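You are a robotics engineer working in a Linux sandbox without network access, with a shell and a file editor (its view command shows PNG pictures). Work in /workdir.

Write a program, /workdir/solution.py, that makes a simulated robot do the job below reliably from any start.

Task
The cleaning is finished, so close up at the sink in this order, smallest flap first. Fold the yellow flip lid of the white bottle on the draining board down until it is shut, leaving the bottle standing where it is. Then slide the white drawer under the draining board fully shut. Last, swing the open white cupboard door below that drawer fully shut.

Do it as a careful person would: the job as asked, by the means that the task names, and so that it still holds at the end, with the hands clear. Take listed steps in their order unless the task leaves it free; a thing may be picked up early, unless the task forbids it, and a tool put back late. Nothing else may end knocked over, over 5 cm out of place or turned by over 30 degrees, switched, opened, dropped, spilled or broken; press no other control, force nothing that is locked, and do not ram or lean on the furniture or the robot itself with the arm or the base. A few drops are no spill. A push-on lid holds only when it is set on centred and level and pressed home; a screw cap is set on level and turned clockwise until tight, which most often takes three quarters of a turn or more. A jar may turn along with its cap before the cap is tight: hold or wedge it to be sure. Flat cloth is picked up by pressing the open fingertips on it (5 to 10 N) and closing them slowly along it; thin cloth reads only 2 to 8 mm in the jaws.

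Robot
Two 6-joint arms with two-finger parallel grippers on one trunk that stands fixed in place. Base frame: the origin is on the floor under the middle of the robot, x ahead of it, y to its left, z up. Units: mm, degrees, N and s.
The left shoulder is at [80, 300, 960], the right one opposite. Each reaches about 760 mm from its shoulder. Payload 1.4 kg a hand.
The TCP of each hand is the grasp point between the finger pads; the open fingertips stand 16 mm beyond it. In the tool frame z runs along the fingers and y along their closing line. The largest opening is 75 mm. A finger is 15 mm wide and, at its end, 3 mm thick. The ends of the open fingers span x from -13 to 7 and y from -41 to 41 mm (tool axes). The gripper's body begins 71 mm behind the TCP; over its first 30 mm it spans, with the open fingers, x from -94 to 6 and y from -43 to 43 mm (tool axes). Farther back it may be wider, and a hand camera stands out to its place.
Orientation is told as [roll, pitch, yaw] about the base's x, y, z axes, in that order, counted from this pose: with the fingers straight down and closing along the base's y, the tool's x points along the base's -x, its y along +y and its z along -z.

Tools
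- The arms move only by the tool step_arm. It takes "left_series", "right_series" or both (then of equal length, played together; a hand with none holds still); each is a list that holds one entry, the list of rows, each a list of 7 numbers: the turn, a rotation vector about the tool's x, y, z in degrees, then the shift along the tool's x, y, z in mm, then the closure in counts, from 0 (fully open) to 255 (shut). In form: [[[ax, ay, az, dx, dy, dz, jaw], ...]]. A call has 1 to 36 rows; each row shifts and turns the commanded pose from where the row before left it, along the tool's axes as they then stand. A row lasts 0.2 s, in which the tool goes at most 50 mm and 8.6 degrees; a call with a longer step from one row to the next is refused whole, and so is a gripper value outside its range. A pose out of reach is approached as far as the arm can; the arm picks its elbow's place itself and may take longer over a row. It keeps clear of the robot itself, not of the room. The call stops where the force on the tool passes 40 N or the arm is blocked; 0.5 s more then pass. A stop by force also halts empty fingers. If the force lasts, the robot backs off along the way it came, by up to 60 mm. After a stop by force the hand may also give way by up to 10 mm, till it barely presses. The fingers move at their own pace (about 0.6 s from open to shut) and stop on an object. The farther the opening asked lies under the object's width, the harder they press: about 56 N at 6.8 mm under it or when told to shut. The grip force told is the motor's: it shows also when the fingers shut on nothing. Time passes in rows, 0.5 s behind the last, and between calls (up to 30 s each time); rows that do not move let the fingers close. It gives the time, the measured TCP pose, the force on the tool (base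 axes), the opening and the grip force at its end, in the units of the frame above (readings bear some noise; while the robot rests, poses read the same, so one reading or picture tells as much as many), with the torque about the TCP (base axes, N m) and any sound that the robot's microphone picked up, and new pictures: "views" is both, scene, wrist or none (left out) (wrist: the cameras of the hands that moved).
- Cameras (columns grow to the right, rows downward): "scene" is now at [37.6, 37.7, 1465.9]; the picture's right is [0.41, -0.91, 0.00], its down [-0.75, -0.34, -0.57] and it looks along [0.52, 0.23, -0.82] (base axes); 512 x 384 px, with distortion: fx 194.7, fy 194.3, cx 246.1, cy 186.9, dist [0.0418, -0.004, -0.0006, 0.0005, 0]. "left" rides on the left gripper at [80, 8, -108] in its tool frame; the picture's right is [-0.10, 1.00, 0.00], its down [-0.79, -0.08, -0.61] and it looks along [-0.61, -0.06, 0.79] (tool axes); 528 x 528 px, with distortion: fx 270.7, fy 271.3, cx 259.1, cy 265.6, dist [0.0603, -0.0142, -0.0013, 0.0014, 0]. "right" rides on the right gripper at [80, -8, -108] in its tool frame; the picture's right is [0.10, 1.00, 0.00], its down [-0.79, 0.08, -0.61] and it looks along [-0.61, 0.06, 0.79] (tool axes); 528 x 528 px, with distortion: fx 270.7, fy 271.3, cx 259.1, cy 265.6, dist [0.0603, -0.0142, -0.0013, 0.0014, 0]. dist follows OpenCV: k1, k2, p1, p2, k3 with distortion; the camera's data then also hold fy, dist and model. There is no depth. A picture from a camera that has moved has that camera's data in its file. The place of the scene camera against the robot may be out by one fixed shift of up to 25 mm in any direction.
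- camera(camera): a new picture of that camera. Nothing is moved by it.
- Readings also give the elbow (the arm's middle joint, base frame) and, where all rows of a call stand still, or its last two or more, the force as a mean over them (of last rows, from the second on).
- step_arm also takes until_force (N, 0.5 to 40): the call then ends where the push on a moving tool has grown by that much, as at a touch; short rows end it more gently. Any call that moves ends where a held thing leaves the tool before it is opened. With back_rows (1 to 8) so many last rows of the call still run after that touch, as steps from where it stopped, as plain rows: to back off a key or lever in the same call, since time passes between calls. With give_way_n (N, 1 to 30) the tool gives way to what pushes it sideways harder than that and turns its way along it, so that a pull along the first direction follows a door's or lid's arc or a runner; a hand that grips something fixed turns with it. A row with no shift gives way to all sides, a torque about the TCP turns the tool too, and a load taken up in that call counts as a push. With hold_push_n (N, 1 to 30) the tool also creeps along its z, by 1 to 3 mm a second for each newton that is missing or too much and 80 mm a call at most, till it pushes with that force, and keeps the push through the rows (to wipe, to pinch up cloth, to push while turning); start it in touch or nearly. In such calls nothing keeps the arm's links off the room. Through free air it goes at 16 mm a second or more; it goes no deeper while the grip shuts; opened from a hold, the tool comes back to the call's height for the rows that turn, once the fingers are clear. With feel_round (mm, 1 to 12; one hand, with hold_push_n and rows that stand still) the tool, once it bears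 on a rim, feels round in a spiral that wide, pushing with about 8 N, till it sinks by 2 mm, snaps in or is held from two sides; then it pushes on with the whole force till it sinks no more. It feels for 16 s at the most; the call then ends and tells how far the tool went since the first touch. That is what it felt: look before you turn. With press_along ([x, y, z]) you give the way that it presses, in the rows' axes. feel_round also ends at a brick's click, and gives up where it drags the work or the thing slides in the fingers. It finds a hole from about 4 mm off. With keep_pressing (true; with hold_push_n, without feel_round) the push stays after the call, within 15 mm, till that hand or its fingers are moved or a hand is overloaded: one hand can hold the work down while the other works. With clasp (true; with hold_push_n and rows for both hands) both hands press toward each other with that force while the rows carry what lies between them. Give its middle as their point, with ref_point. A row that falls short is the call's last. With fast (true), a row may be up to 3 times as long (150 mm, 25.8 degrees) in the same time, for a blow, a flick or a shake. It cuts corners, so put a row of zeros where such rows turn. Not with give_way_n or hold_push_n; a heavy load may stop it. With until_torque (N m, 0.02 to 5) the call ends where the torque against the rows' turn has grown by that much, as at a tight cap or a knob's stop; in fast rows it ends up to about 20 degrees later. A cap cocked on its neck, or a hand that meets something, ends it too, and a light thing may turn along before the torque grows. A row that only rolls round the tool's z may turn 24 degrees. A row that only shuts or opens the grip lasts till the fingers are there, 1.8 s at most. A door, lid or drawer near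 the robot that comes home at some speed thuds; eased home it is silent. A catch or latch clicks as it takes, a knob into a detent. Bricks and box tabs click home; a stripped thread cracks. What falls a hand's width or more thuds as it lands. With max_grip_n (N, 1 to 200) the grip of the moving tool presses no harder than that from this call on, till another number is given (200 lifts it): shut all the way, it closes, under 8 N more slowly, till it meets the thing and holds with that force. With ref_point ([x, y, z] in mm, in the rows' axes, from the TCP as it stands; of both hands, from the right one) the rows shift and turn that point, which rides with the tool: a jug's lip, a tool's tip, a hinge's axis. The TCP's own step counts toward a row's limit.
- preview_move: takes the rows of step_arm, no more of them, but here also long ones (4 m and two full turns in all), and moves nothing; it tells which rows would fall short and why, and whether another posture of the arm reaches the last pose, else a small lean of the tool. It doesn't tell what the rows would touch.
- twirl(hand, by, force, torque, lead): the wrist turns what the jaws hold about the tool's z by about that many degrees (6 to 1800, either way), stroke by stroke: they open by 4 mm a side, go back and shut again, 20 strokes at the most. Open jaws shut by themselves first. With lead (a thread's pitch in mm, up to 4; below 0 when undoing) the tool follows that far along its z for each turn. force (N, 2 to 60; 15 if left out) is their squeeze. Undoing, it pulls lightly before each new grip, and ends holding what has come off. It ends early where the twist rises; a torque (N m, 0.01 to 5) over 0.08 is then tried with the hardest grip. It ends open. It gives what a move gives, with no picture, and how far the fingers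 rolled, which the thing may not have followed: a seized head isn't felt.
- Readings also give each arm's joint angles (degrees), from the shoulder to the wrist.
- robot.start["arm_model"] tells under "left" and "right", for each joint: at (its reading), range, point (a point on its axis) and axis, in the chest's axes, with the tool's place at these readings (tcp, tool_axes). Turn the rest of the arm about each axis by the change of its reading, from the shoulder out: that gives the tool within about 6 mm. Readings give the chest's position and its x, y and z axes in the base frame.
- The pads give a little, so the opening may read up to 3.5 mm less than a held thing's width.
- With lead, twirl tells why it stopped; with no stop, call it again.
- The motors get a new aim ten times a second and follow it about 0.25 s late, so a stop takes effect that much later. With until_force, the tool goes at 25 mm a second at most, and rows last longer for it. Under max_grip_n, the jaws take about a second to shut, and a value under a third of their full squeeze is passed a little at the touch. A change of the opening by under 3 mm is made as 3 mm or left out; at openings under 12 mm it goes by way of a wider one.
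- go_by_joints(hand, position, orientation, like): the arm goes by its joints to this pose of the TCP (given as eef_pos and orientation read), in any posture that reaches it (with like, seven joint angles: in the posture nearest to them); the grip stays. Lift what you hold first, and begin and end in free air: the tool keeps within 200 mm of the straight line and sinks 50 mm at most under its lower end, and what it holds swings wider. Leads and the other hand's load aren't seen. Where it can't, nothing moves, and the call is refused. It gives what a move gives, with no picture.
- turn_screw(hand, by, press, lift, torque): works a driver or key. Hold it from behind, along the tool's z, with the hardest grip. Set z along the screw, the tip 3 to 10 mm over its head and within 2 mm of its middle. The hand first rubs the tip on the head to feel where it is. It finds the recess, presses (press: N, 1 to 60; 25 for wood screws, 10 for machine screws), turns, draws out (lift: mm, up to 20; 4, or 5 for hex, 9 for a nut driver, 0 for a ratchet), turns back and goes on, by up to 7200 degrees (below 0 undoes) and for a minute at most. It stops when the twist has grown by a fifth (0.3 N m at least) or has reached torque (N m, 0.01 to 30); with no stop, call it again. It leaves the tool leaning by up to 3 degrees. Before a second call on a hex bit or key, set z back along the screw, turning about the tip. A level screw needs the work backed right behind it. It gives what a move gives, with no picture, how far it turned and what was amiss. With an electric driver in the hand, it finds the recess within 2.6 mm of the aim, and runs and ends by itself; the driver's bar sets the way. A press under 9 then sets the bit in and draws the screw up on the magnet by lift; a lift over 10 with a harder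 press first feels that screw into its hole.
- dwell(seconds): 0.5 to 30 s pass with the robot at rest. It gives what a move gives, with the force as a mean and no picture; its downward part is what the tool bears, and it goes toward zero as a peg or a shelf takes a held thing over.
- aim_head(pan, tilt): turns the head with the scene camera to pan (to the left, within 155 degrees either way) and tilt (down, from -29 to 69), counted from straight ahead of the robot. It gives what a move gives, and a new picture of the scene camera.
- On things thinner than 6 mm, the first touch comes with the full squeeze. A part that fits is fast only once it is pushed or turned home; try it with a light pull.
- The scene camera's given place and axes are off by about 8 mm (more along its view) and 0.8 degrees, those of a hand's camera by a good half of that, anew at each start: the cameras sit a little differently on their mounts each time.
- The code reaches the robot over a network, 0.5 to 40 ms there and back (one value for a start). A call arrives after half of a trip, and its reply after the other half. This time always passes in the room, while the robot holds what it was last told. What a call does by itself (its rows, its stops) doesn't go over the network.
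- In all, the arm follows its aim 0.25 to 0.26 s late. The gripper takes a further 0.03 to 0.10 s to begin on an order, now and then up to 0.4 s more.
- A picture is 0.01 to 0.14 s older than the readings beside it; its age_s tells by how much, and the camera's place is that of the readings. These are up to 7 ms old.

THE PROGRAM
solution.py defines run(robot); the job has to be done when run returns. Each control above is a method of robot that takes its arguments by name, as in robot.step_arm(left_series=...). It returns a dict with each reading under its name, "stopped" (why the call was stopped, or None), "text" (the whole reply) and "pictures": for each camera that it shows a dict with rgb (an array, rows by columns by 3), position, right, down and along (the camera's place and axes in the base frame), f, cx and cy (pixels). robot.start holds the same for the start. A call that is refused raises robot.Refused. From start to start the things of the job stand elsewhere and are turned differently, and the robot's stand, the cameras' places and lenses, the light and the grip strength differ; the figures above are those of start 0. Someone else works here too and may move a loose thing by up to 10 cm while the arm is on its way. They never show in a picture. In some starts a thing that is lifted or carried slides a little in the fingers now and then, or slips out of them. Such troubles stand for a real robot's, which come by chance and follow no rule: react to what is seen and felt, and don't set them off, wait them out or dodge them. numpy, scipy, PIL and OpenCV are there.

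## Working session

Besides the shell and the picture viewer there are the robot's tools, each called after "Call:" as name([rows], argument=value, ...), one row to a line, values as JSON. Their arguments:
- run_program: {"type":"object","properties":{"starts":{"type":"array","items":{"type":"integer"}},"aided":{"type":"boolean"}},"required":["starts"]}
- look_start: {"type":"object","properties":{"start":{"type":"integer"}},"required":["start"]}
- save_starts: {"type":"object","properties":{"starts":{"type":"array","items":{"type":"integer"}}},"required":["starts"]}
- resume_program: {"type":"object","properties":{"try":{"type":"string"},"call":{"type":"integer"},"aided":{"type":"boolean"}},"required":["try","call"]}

Start 0 reads:
t: 0.0
left_eef_pos: [305.7, 298.0, 885.2]
left_orientation: [-0.4, -0.1, -0.6]
left_contact_force: [0.4, -0.4, 0.5]
left_torque: [0.03, -0.04, -0.01]
left_width: 75.0
left_gripper_force: 0.0
left_joint angles: [0.3, 7.9, 0.0, 118.3, 53.7, 89.6, -0.3]
left_elbow: [116.1, 300.1, 1222.1]
right_eef_pos: [396.8, -299.9, 884.5]
right_orientation: [-0.3, -0.1, 0.5]
right_contact_force: [0.5, 0.0, 0.3]
right_torque: [0.04, -0.03, -0.01]
right_width: 75.0
right_gripper_force: 0.2
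right_joint angles: [0.2, 26.7, 0.0, 93.4, 59.9, 90.3, -0.3]
right_elbow: [199.1, -299.1, 1196.1]
chest position: [-0.1, 0.1, 960.1]
chest axes: [[1.0, 0.0, 0.0], [0.0, 1.0, 0.0], [0.0, 0.0, 1.0]]
head pan, tilt: [24.2, 55.5]
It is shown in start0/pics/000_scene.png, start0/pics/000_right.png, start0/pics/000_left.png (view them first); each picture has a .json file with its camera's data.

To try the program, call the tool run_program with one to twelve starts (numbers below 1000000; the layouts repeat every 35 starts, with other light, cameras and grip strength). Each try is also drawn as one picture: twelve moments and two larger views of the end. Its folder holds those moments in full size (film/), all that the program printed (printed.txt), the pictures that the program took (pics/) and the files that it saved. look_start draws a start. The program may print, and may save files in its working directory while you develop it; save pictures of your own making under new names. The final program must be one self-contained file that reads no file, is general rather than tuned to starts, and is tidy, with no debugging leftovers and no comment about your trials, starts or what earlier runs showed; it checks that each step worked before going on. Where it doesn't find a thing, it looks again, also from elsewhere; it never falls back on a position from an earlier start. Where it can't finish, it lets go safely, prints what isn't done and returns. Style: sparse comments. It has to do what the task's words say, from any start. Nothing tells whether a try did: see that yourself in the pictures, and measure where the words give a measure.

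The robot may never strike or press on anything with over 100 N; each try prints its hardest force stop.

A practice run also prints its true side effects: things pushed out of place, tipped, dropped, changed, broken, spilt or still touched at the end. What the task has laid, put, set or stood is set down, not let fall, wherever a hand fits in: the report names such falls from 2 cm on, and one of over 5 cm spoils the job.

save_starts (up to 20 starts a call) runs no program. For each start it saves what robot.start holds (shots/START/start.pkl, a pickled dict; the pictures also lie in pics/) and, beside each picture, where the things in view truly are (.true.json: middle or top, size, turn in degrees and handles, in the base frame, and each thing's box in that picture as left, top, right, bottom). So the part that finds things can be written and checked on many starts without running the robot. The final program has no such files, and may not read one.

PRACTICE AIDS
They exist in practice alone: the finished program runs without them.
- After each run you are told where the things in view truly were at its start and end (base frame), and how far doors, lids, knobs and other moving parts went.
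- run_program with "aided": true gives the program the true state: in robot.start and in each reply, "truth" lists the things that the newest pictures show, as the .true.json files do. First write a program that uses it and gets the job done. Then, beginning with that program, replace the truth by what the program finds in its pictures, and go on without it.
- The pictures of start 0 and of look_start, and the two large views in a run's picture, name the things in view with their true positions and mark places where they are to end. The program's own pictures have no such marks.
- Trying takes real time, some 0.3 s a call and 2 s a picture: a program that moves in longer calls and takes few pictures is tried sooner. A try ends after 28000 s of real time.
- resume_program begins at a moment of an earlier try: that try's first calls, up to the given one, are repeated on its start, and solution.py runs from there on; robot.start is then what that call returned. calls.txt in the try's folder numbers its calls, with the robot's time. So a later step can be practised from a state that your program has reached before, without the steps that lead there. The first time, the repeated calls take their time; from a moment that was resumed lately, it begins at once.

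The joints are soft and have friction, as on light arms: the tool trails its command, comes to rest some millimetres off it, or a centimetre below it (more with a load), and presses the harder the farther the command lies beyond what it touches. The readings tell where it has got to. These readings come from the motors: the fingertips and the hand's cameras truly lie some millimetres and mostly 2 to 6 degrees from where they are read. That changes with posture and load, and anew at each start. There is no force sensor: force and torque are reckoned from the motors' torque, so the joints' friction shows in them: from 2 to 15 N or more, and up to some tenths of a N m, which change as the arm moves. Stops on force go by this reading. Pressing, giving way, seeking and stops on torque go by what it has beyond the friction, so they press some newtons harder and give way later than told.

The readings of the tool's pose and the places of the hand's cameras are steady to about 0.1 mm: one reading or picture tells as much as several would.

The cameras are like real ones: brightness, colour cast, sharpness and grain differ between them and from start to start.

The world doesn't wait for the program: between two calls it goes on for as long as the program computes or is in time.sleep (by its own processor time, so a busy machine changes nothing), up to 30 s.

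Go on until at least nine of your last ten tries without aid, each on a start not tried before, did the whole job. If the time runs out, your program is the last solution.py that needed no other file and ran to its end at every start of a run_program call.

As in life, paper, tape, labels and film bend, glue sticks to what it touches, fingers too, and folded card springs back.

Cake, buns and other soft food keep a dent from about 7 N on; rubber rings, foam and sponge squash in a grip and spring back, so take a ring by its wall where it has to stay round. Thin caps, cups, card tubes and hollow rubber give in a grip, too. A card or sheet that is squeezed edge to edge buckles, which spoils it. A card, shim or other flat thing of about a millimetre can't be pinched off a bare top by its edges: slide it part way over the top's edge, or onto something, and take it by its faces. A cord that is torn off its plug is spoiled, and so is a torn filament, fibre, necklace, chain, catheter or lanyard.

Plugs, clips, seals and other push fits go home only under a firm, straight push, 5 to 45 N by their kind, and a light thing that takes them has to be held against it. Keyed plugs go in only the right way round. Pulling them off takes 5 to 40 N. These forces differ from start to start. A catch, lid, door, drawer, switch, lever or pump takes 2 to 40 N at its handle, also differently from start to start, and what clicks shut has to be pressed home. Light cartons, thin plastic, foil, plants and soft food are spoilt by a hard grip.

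```bash
cd /workdir; ls -laR . | head -50; cat start0/pics/*.json; nproc; free -g
```

```text
.:
total 16
drwxr-xr-x  4 agent agent 4096 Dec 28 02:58 .
drwxr-xr-x 22 root  root  4096 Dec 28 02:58 ..
drwxr-xr-x  2 agent agent 4096 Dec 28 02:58 pics
drwxr-xr-x  3 agent agent 4096 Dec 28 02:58 start0

./pics:
total 8
drwxr-xr-x 2 agent agent 4096 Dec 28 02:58 .
drwxr-xr-x 4 agent agent 4096 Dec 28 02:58 ..

./start0:
total 12
drwxr-xr-x 3 agent agent 4096 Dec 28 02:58 .
drwxr-xr-x 4 agent agent 4096 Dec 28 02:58 ..
drwxr-xr-x 2 agent agent 4096 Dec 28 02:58 pics

./start0/pics:
total 1072
drwxr-xr-x 2 agent agent   4096 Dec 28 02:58 .
drwxr-xr-x 3 agent agent   4096 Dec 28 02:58 ..
-rw-r--r-- 1 agent agent    275 Jan  1  1970 000_left.json
-rw-r--r-- 1 agent agent 403774 Jan  1  1970 000_left.png
-rw-r--r-- 1 agent agent    275 Jan  1  1970 000_right.json
-rw-r--r-- 1 agent agent 353382 Jan  1  1970 000_right.png
-rw-r--r-- 1 agent agent    272 Jan  1  1970 000_scene.json
-rw-r--r-- 1 agent agent 315200 Jan  1  1970 000_scene.png
{"position": [226.2, 308.6, 992.9], "right": [0.1074, 0.9942, -0.0069], "down": [0.785, -0.0806, 0.6142], "along": [0.6101, -0.0712, -0.7891], "f": 270.7, "cx": 259.1, "cy": 265.6, "fy": 271.3, "dist": [0.0603, -0.0142, -0.0013, 0.0014, 0], "model": "radial", "age_s": 0.032}{"position": [318.3, -309.2, 991.9], "right": [-0.1059, 0.9944, -0.0055], "down": [0.7858, 0.087, 0.6123], "along": [0.6093, 0.0605, -0.7906], "f": 270.7, "cx": 259.1, "cy": 265.6, "fy": 271.3, "dist": [0.0603, -0.0142, -0.0013, 0.0014, 0], "model": "radial", "age_s": 0.021}{"position": [37.6, 37.7, 1465.9], "right": [0.4107, -0.9118, 0.0], "down": [-0.7511, -0.3383, -0.5669], "along": [0.5169, 0.2328, -0.8238], "f": 194.7, "cx": 246.1, "cy": 186.9, "fy": 194.3, "dist": [0.0418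, -0.004, -0.0006, 0.0005, 0], "model": "radial", "age_s": 0.021}2
               total        used        free      shared  buff/cache   available
Mem:               3           0           3           0           0           3
Swap:              0           0           0
```

View /workdir/start0/pics/000_scene.png

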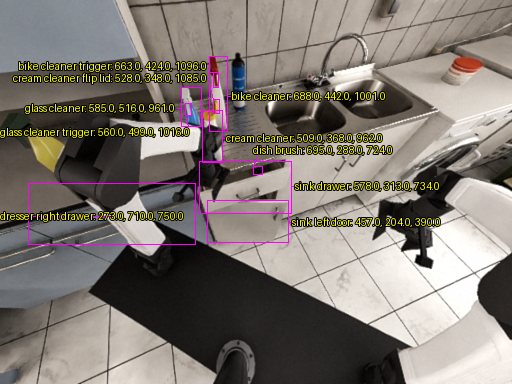

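View /workdir/start0/pics/000_right.png

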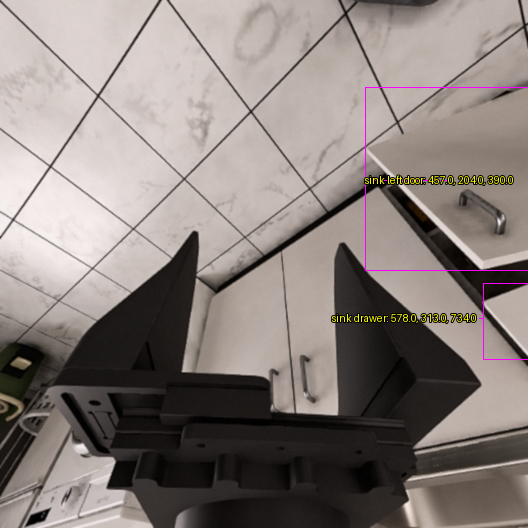

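View /workdir/start0/pics/000_left.png

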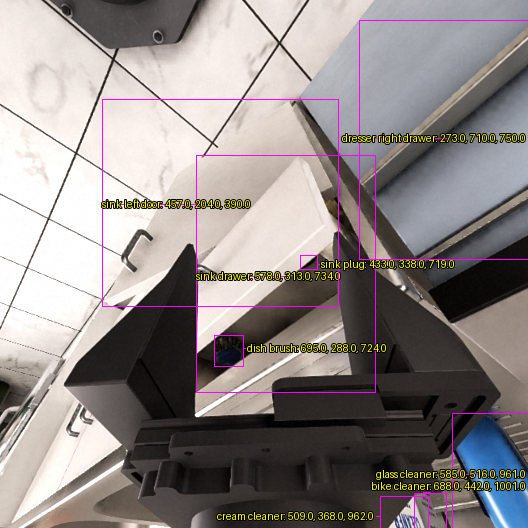

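Call:
save_starts(starts=[0,1,2,3,4,5,6,7,8,9,10,11,12,13,14,15,16,17,18,19])

```text
shots/0: start.pkl, pics/000_scene.true.json, pics/000_right.true.json, pics/000_left.true.json
shots/1: start.pkl, pics/000_scene.true.json, pics/000_right.true.json, pics/000_left.true.json
shots/2: start.pkl, pics/000_scene.true.json, pics/000_right.true.json, pics/000_left.true.json
shots/3: start.pkl, pics/000_scene.true.json, pics/000_right.true.json, pics/000_left.true.json
shots/4: start.pkl, pics/000_scene.true.json, pics/000_right.true.json, pics/000_left.true.json
shots/5: start.pkl, pics/000_scene.true.json, pics/000_right.true.json, pics/000_left.true.json
shots/6: start.pkl, pics/000_scene.true.json, pics/000_right.true.json, pics/000_left.true.json
shots/7: start.pkl, pics/000_scene.true.json, pics/000_right.true.json, pics/000_left.true.json
shots/8: start.pkl, pics/000_scene.true.json, pics/000_right.true.json, pics/000_left.true.json
shots/9: start.pkl, pics/000_scene.true.json, pics/000_right.true.json, pics/000_left.true.json
shots/10: start.pkl, pics/000_scene.true.json, pics/000_right.true.json, pics/000_left.true.json
shots/11: start.pkl, pics/000_scene.true.json, pics/000_right.true.json, pics/000_left.true.json
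shots/12: start.pkl, pics/000_scene.true.json, pics/000_right.true.json, pics/000_left.true.json
shots/13: start.pkl, pics/000_scene.true.json, pics/000_right.true.json, pics/000_left.true.json
shots/14: start.pkl, pics/000_scene.true.json, pics/000_right.true.json, pics/000_left.true.json
shots/15: start.pkl, pics/000_scene.true.json, pics/000_right.true.json, pics/000_left.true.json
shots/16: start.pkl, pics/000_scene.true.json, pics/000_right.true.json, pics/000_left.true.json
shots/17: start.pkl, pics/000_scene.true.json, pics/000_right.true.json, pics/000_left.true.json
shots/18: start.pkl, pics/000_scene.true.json, pics/000_right.true.json, pics/000_left.true.json
shots/19: start.pkl, pics/000_scene.true.json, pics/000_right.true.json, pics/000_left.true.json
```

Call:
look_start(start=1)

```text
t: 0.0
left_eef_pos: [397.9, 299.4, 885.8]
left_orientation: [0.4, -0.1, -0.5]
left_contact_force: [0.1, 0.1, -0.2]
left_torque: [-0.01, -0.03, 0.0]
left_width: 74.9
left_gripper_force: 0.0
left_joint angles: [0.3, 26.7, 0.0, 93.0, 60.1, 90.4, -0.2]
left_elbow: [199.2, 299.0, 1196.2]
right_eef_pos: [394.3, -301.2, 885.6]
right_orientation: [0.4, 0.6, 0.0]
right_contact_force: [-0.4, -1.0, -0.9]
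right_torque: [0.0, 0.02, 0.0]
right_width: 74.9
right_gripper_force: 0.0
right_joint angles: [-0.3, 26.6, 0.0, 93.4, 60.5, 89.6, -0.3]
right_elbow: [198.2, -301.0, 1195.9]
chest position: [0.1, 0.1, 960.0]
chest axes: [[1.0, 0.0, 0.0], [0.0, 1.0, 0.0], [0.0, 0.0, 1.0]]
head pan, tilt: [-1.8, 48.4]
pictures: runs/002_start1/pics/000_scene.png, runs/002_start1/pics/000_right.png, runs/002_start1/pics/000_left.png
```

Call:
save_starts(starts=[20,21,22,23,24,25,26,27,28,29,30,31,32,33,34])

```text
shots/20: start.pkl, pics/000_scene.true.json, pics/000_right.true.json, pics/000_left.true.json
shots/21: start.pkl, pics/000_scene.true.json, pics/000_right.true.json, pics/000_left.true.json
shots/22: start.pkl, pics/000_scene.true.json, pics/000_right.true.json, pics/000_left.true.json
shots/23: start.pkl, pics/000_scene.true.json, pics/000_right.true.json, pics/000_left.true.json
shots/24: start.pkl, pics/000_scene.true.json, pics/000_right.true.json, pics/000_left.true.json
shots/25: start.pkl, pics/000_scene.true.json, pics/000_right.true.json, pics/000_left.true.json
shots/26: start.pkl, pics/000_scene.true.json, pics/000_right.true.json, pics/000_left.true.json
shots/27: start.pkl, pics/000_scene.true.json, pics/000_right.true.json, pics/000_left.true.json
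shots/28: start.pkl, pics/000_scene.true.json, pics/000_right.true.json, pics/000_left.true.json
shots/29: start.pkl, pics/000_scene.true.json, pics/000_right.true.json, pics/000_left.true.json
shots/30: start.pkl, pics/000_scene.true.json, pics/000_right.true.json, pics/000_left.true.json
shots/31: start.pkl, pics/000_scene.true.json, pics/000_right.true.json, pics/000_left.true.json
shots/32: start.pkl, pics/000_scene.true.json, pics/000_right.true.json, pics/000_left.true.json
shots/33: start.pkl, pics/000_scene.true.json, pics/000_right.true.json, pics/000_left.true.json
shots/34: start.pkl, pics/000_scene.true.json, pics/000_right.true.json, pics/000_left.true.json
```

```bash
cd /workdir; ls -R shots/0; cat shots/0/pics/000_scene.true.json; echo; python3 -c "
import pickle,numpy as np
d=pickle.load(open('shots/0/start.pkl','rb'))
for k,v in d.items():
    if k=='pictures':
        for c,p in v.items():
            print(c,{a:(b.shape if hasattr(b,'shape') else b) for a,b in p.items()})
    else: print(k,repr(v))
"; python3 -V; pip list 2>/dev/null
```

```text
shots/0:
pics
start.pkl

shots/0/pics:
000_left.json
000_left.png
000_left.true.json
000_right.json
000_right.png
000_right.true.json
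000_scene.json
000_scene.png
000_scene.true.json
{"time_s": 0.0, "things": [{"name": "cream cleaner flip lid", "centre": [528.0, 348.0, 1085.0], "handles": [[529.0, 348.0, 1107.0]], "moves": "turns", "axis": [0.71, 0.71, 0.0], "pivot": [523.0, 354.0, 1066.0], "now": 100.0, "shut_open": [0.0, 150.0], "box": [213, 99, 219, 113]}, {"name": "sink drawer", "centre": [578.0, 313.0, 734.0], "handles": [[443.0, 181.0, 752.0]], "moves": "slides", "axis": [-0.71, -0.71, 0.0], "now": 60.0, "shut_open": [0.0, 334.0], "box": [199, 161, 291, 213]}, {"name": "sink left door", "centre": [457.0, 204.0, 390.0], "handles": [[489.0, 51.0, 575.0]], "moves": "turns", "axis": [0.0, 0.0, -1.0], "pivot": [365.0, 383.0, 105.0], "now": 20.0, "shut_open": [0.0, 95.0], "box": [207, 200, 288, 242]}, {"name": "sink plug", "centre": [433.0, 338.0, 719.0], "size": [48.0, 48.0, 30.0], "yaw": -135.0, "tilt": 0, "foot_top_z": [704.0, 734.0]}, {"name": "cream cleaner", "centre": [509.0, 368.0, 962.0], "size": [80.0, 46.0, 205.0], "yaw": -135.0, "tilt": 0, "foot_top_z": [859.0, 1064.0], "box": [202, 110, 222, 162]}, {"name": "glass cleaner trigger", "centre": [560.0, 499.0, 1016.0], "handles": [[557.0, 496.0, 1004.0]], "moves": "turns", "axis": [0.57, -0.82, 0.0], "pivot": [564.0, 501.0, 1040.0], "now": -0.0, "shut_open": [0.0, 22.0], "box": [185, 103, 191, 115]}, {"name": "glass cleaner", "centre": [585.0, 516.0, 961.0], "size": [52.0, 99.0, 205.0], "yaw": -55.0, "tilt": 0, "foot_top_z": [859.0, 1064.0], "box": [181, 87, 201, 126]}, {"name": "dish brush", "centre": [695.0, 288.0, 724.0], "size": [250.0, 50.0, 39.0], "yaw": -135.0, "tilt": 0, "foot_top_z": [704.0, 743.0], "handles": [[740.0, 335.0, 717.0]], "box": [253, 166, 262, 174]}, {"name": "bike cleaner", "centre": [688.0, 442.0, 1001.0], "size": [52.0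, 99.0, 285.0], "yaw": -55.0, "tilt": 0, "foot_top_z": [859.0, 1144.0], "box": [209, 56, 227, 131]}, {"name": "bike cleaner trigger", "centre": [663.0, 424.0, 1096.0], "handles": [[659.0, 422.0, 1084.0]], "moves": "turns", "axis": [0.57, -0.82, 0.0], "pivot": [667.0, 427.0, 1120.0], "now": -0.0, "shut_open": [0.0, 22.0], "box": [213, 72, 218, 87]}, {"name": "dresser right drawer", "centre": [273.0, 710.0, 750.0], "handles": [[156.0, 593.0, 718.0]], "moves": "slides", "axis": [-0.71, -0.71, 0.0], "now": 0.0, "shut_open": [0.0, 322.0], "box": [28, 183, 195, 244]}]}
stopped None
text 't: 0.0\nleft_eef_pos: [305.7, 298.0, 885.2]\nleft_orientation: [-0.4, -0.1, -0.6]\nleft_contact_force: [0.4, -0.4, 0.5]\nleft_torque: [0.03, -0.04, -0.01]\nleft_width: 75.0\nleft_gripper_force: 0.0\nleft_joint angles: [0.3, 7.9, 0.0, 118.3, 53.7, 89.6, -0.3]\nleft_elbow: [116.1, 300.1, 1222.1]\nright_eef_pos: [396.8, -299.9, 884.5]\nright_orientation: [-0.3, -0.1, 0.5]\nright_contact_force: [0.5, 0.0, 0.3]\nright_torque: [0.04, -0.03, -0.01]\nright_width: 75.0\nright_gripper_force: 0.2\nright_joint angles: [0.2, 26.7, 0.0, 93.4, 59.9, 90.3, -0.3]\nright_elbow: [199.1, -299.1, 1196.1]\nchest position: [-0.1, 0.1, 960.1]\nchest axes: [[1.0, 0.0, 0.0], [0.0, 1.0, 0.0], [0.0, 0.0, 1.0]]\nhead pan, tilt: [24.2, 55.5]'
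t 0.0
left_eef_pos [305.7, 298.0, 885.2]
left_orientation [-0.4, -0.1, -0.6]
left_contact_force [0.4, -0.4, 0.5]
left_torque [0.03, -0.04, -0.01]
left_width 75.0
left_gripper_force 0.0
left_joint angles [0.3, 7.9, 0.0, 118.3, 53.7, 89.6, -0.3]
left_elbow [116.1, 300.1, 1222.1]
right_eef_pos [396.8, -299.9, 884.5]
right_orientation [-0.3, -0.1, 0.5]
right_contact_force [0.5, 0.0, 0.3]
right_torque [0.04, -0.03, -0.01]
right_width 75.0
right_gripper_force 0.2
right_joint angles [0.2, 26.7, 0.0, 93.4, 59.9, 90.3, -0.3]
right_elbow [199.1, -299.1, 1196.1]
chest position [-0.1, 0.1, 960.1]
chest axes [[1.0, 0.0, 0.0], [0.0, 1.0, 0.0], [0.0, 0.0, 1.0]]
head pan, tilt [24.2, 55.5]
scene {'position': (3,), 'right': (3,), 'down': (3,), 'along': (3,), 'f': 194.7, 'cx': 246.1, 'cy': 186.9, 'fy': 194.3, 'dist': (5,), 'model': 'radial', 'age_s': 0.021, 'rgb': (384, 512, 3)}
right {'position': (3,), 'right': (3,), 'down': (3,), 'along': (3,), 'f': 270.7, 'cx': 259.1, 'cy': 265.6, 'fy': 271.3, 'dist': (5,), 'model': 'radial', 'age_s': 0.021, 'rgb': (528, 528, 3)}
left {'position': (3,), 'right': (3,), 'down': (3,), 'along': (3,), 'f': 270.7, 'cx': 259.1, 'cy': 265.6, 'fy': 271.3, 'dist': (5,), 'model': 'radial', 'age_s': 0.032, 'rgb': (528, 528, 3)}
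arm_model {'left': {'at': [0.28, 7.87, 0.0, 118.27, 53.73, 89.57, -0.29], 'range': [[-148.0, 173.0], [-88.0, 118.0], [0.0, 0.0], [2.0, 175.0], [-88.0, 88.0], [2.0, 178.0], [-118.0, 118.0]], 'point': [[60.0, 300.0, -40.9], [80.0, 299.9, 0.0], [80.0, 299.9, 0.0], [116.2, 299.7, 261.5], [349.4, 298.6, 165.5], [389.1, 298.4, 91.6], [349.6, 298.3, 56.2]], 'axis': [[0.0, 0.0, -1.0], [0.0048, 1.0, 0.0], [0.0, 0.0, 0.0], [0.0048, 1.0, 0.0], [0.0048, 1.0, 0.0], [1.0, -0.0048, 0.0022], [-0.0022, 0.0074, 1.0]], 'slides': [False, False, False, False, False, False, False], 'tcp': [305.9, 297.8, -74.9], 'tool_axes': [[-1.0, 0.0098, -0.0023], [0.0098, 0.9999, -0.0074], [0.0022, -0.0074, -1.0]]}, 'right': {'at': [0.21, 26.7, 0.0, 93.39, 59.86, 90.32, -0.26], 'range': [[-148.0, 173.0], [-88.0, 118.0], [0.0, 0.0], [2.0, 175.0], [-88.0, 88.0], [2.0, 178.0], [-118.0, 118.0]], 'point': [[60.0, -300.0, -40.9], [80.0, -299.9, 0.0], [80.0, -299.9, 0.0], [198.6, -299.5, 235.9], [440.7, -298.6, 165.0], [480.2, -298.5, 91.0], [440.8, -298.8, 55.7]], 'axis': [[0.0, 0.0, 1.0], [-0.0036, 1.0, 0.0], [0.0, 0.0, 0.0], [-0.0036, 1.0, 0.0], [-0.0036, 1.0, 0.0], [-1.0, -0.0036, -0.001], [0.001, -0.0056, -1.0]], 'slides': [False, False, False, False, False, False, False], 'tcp': [396.9, -299.9, -75.4], 'tool_axes': [[-1.0, -0.0081, -0.001], [-0.0081, 1.0, -0.0056], [0.001, -0.0056, -1.0]]}}
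Python 3.13.15
```

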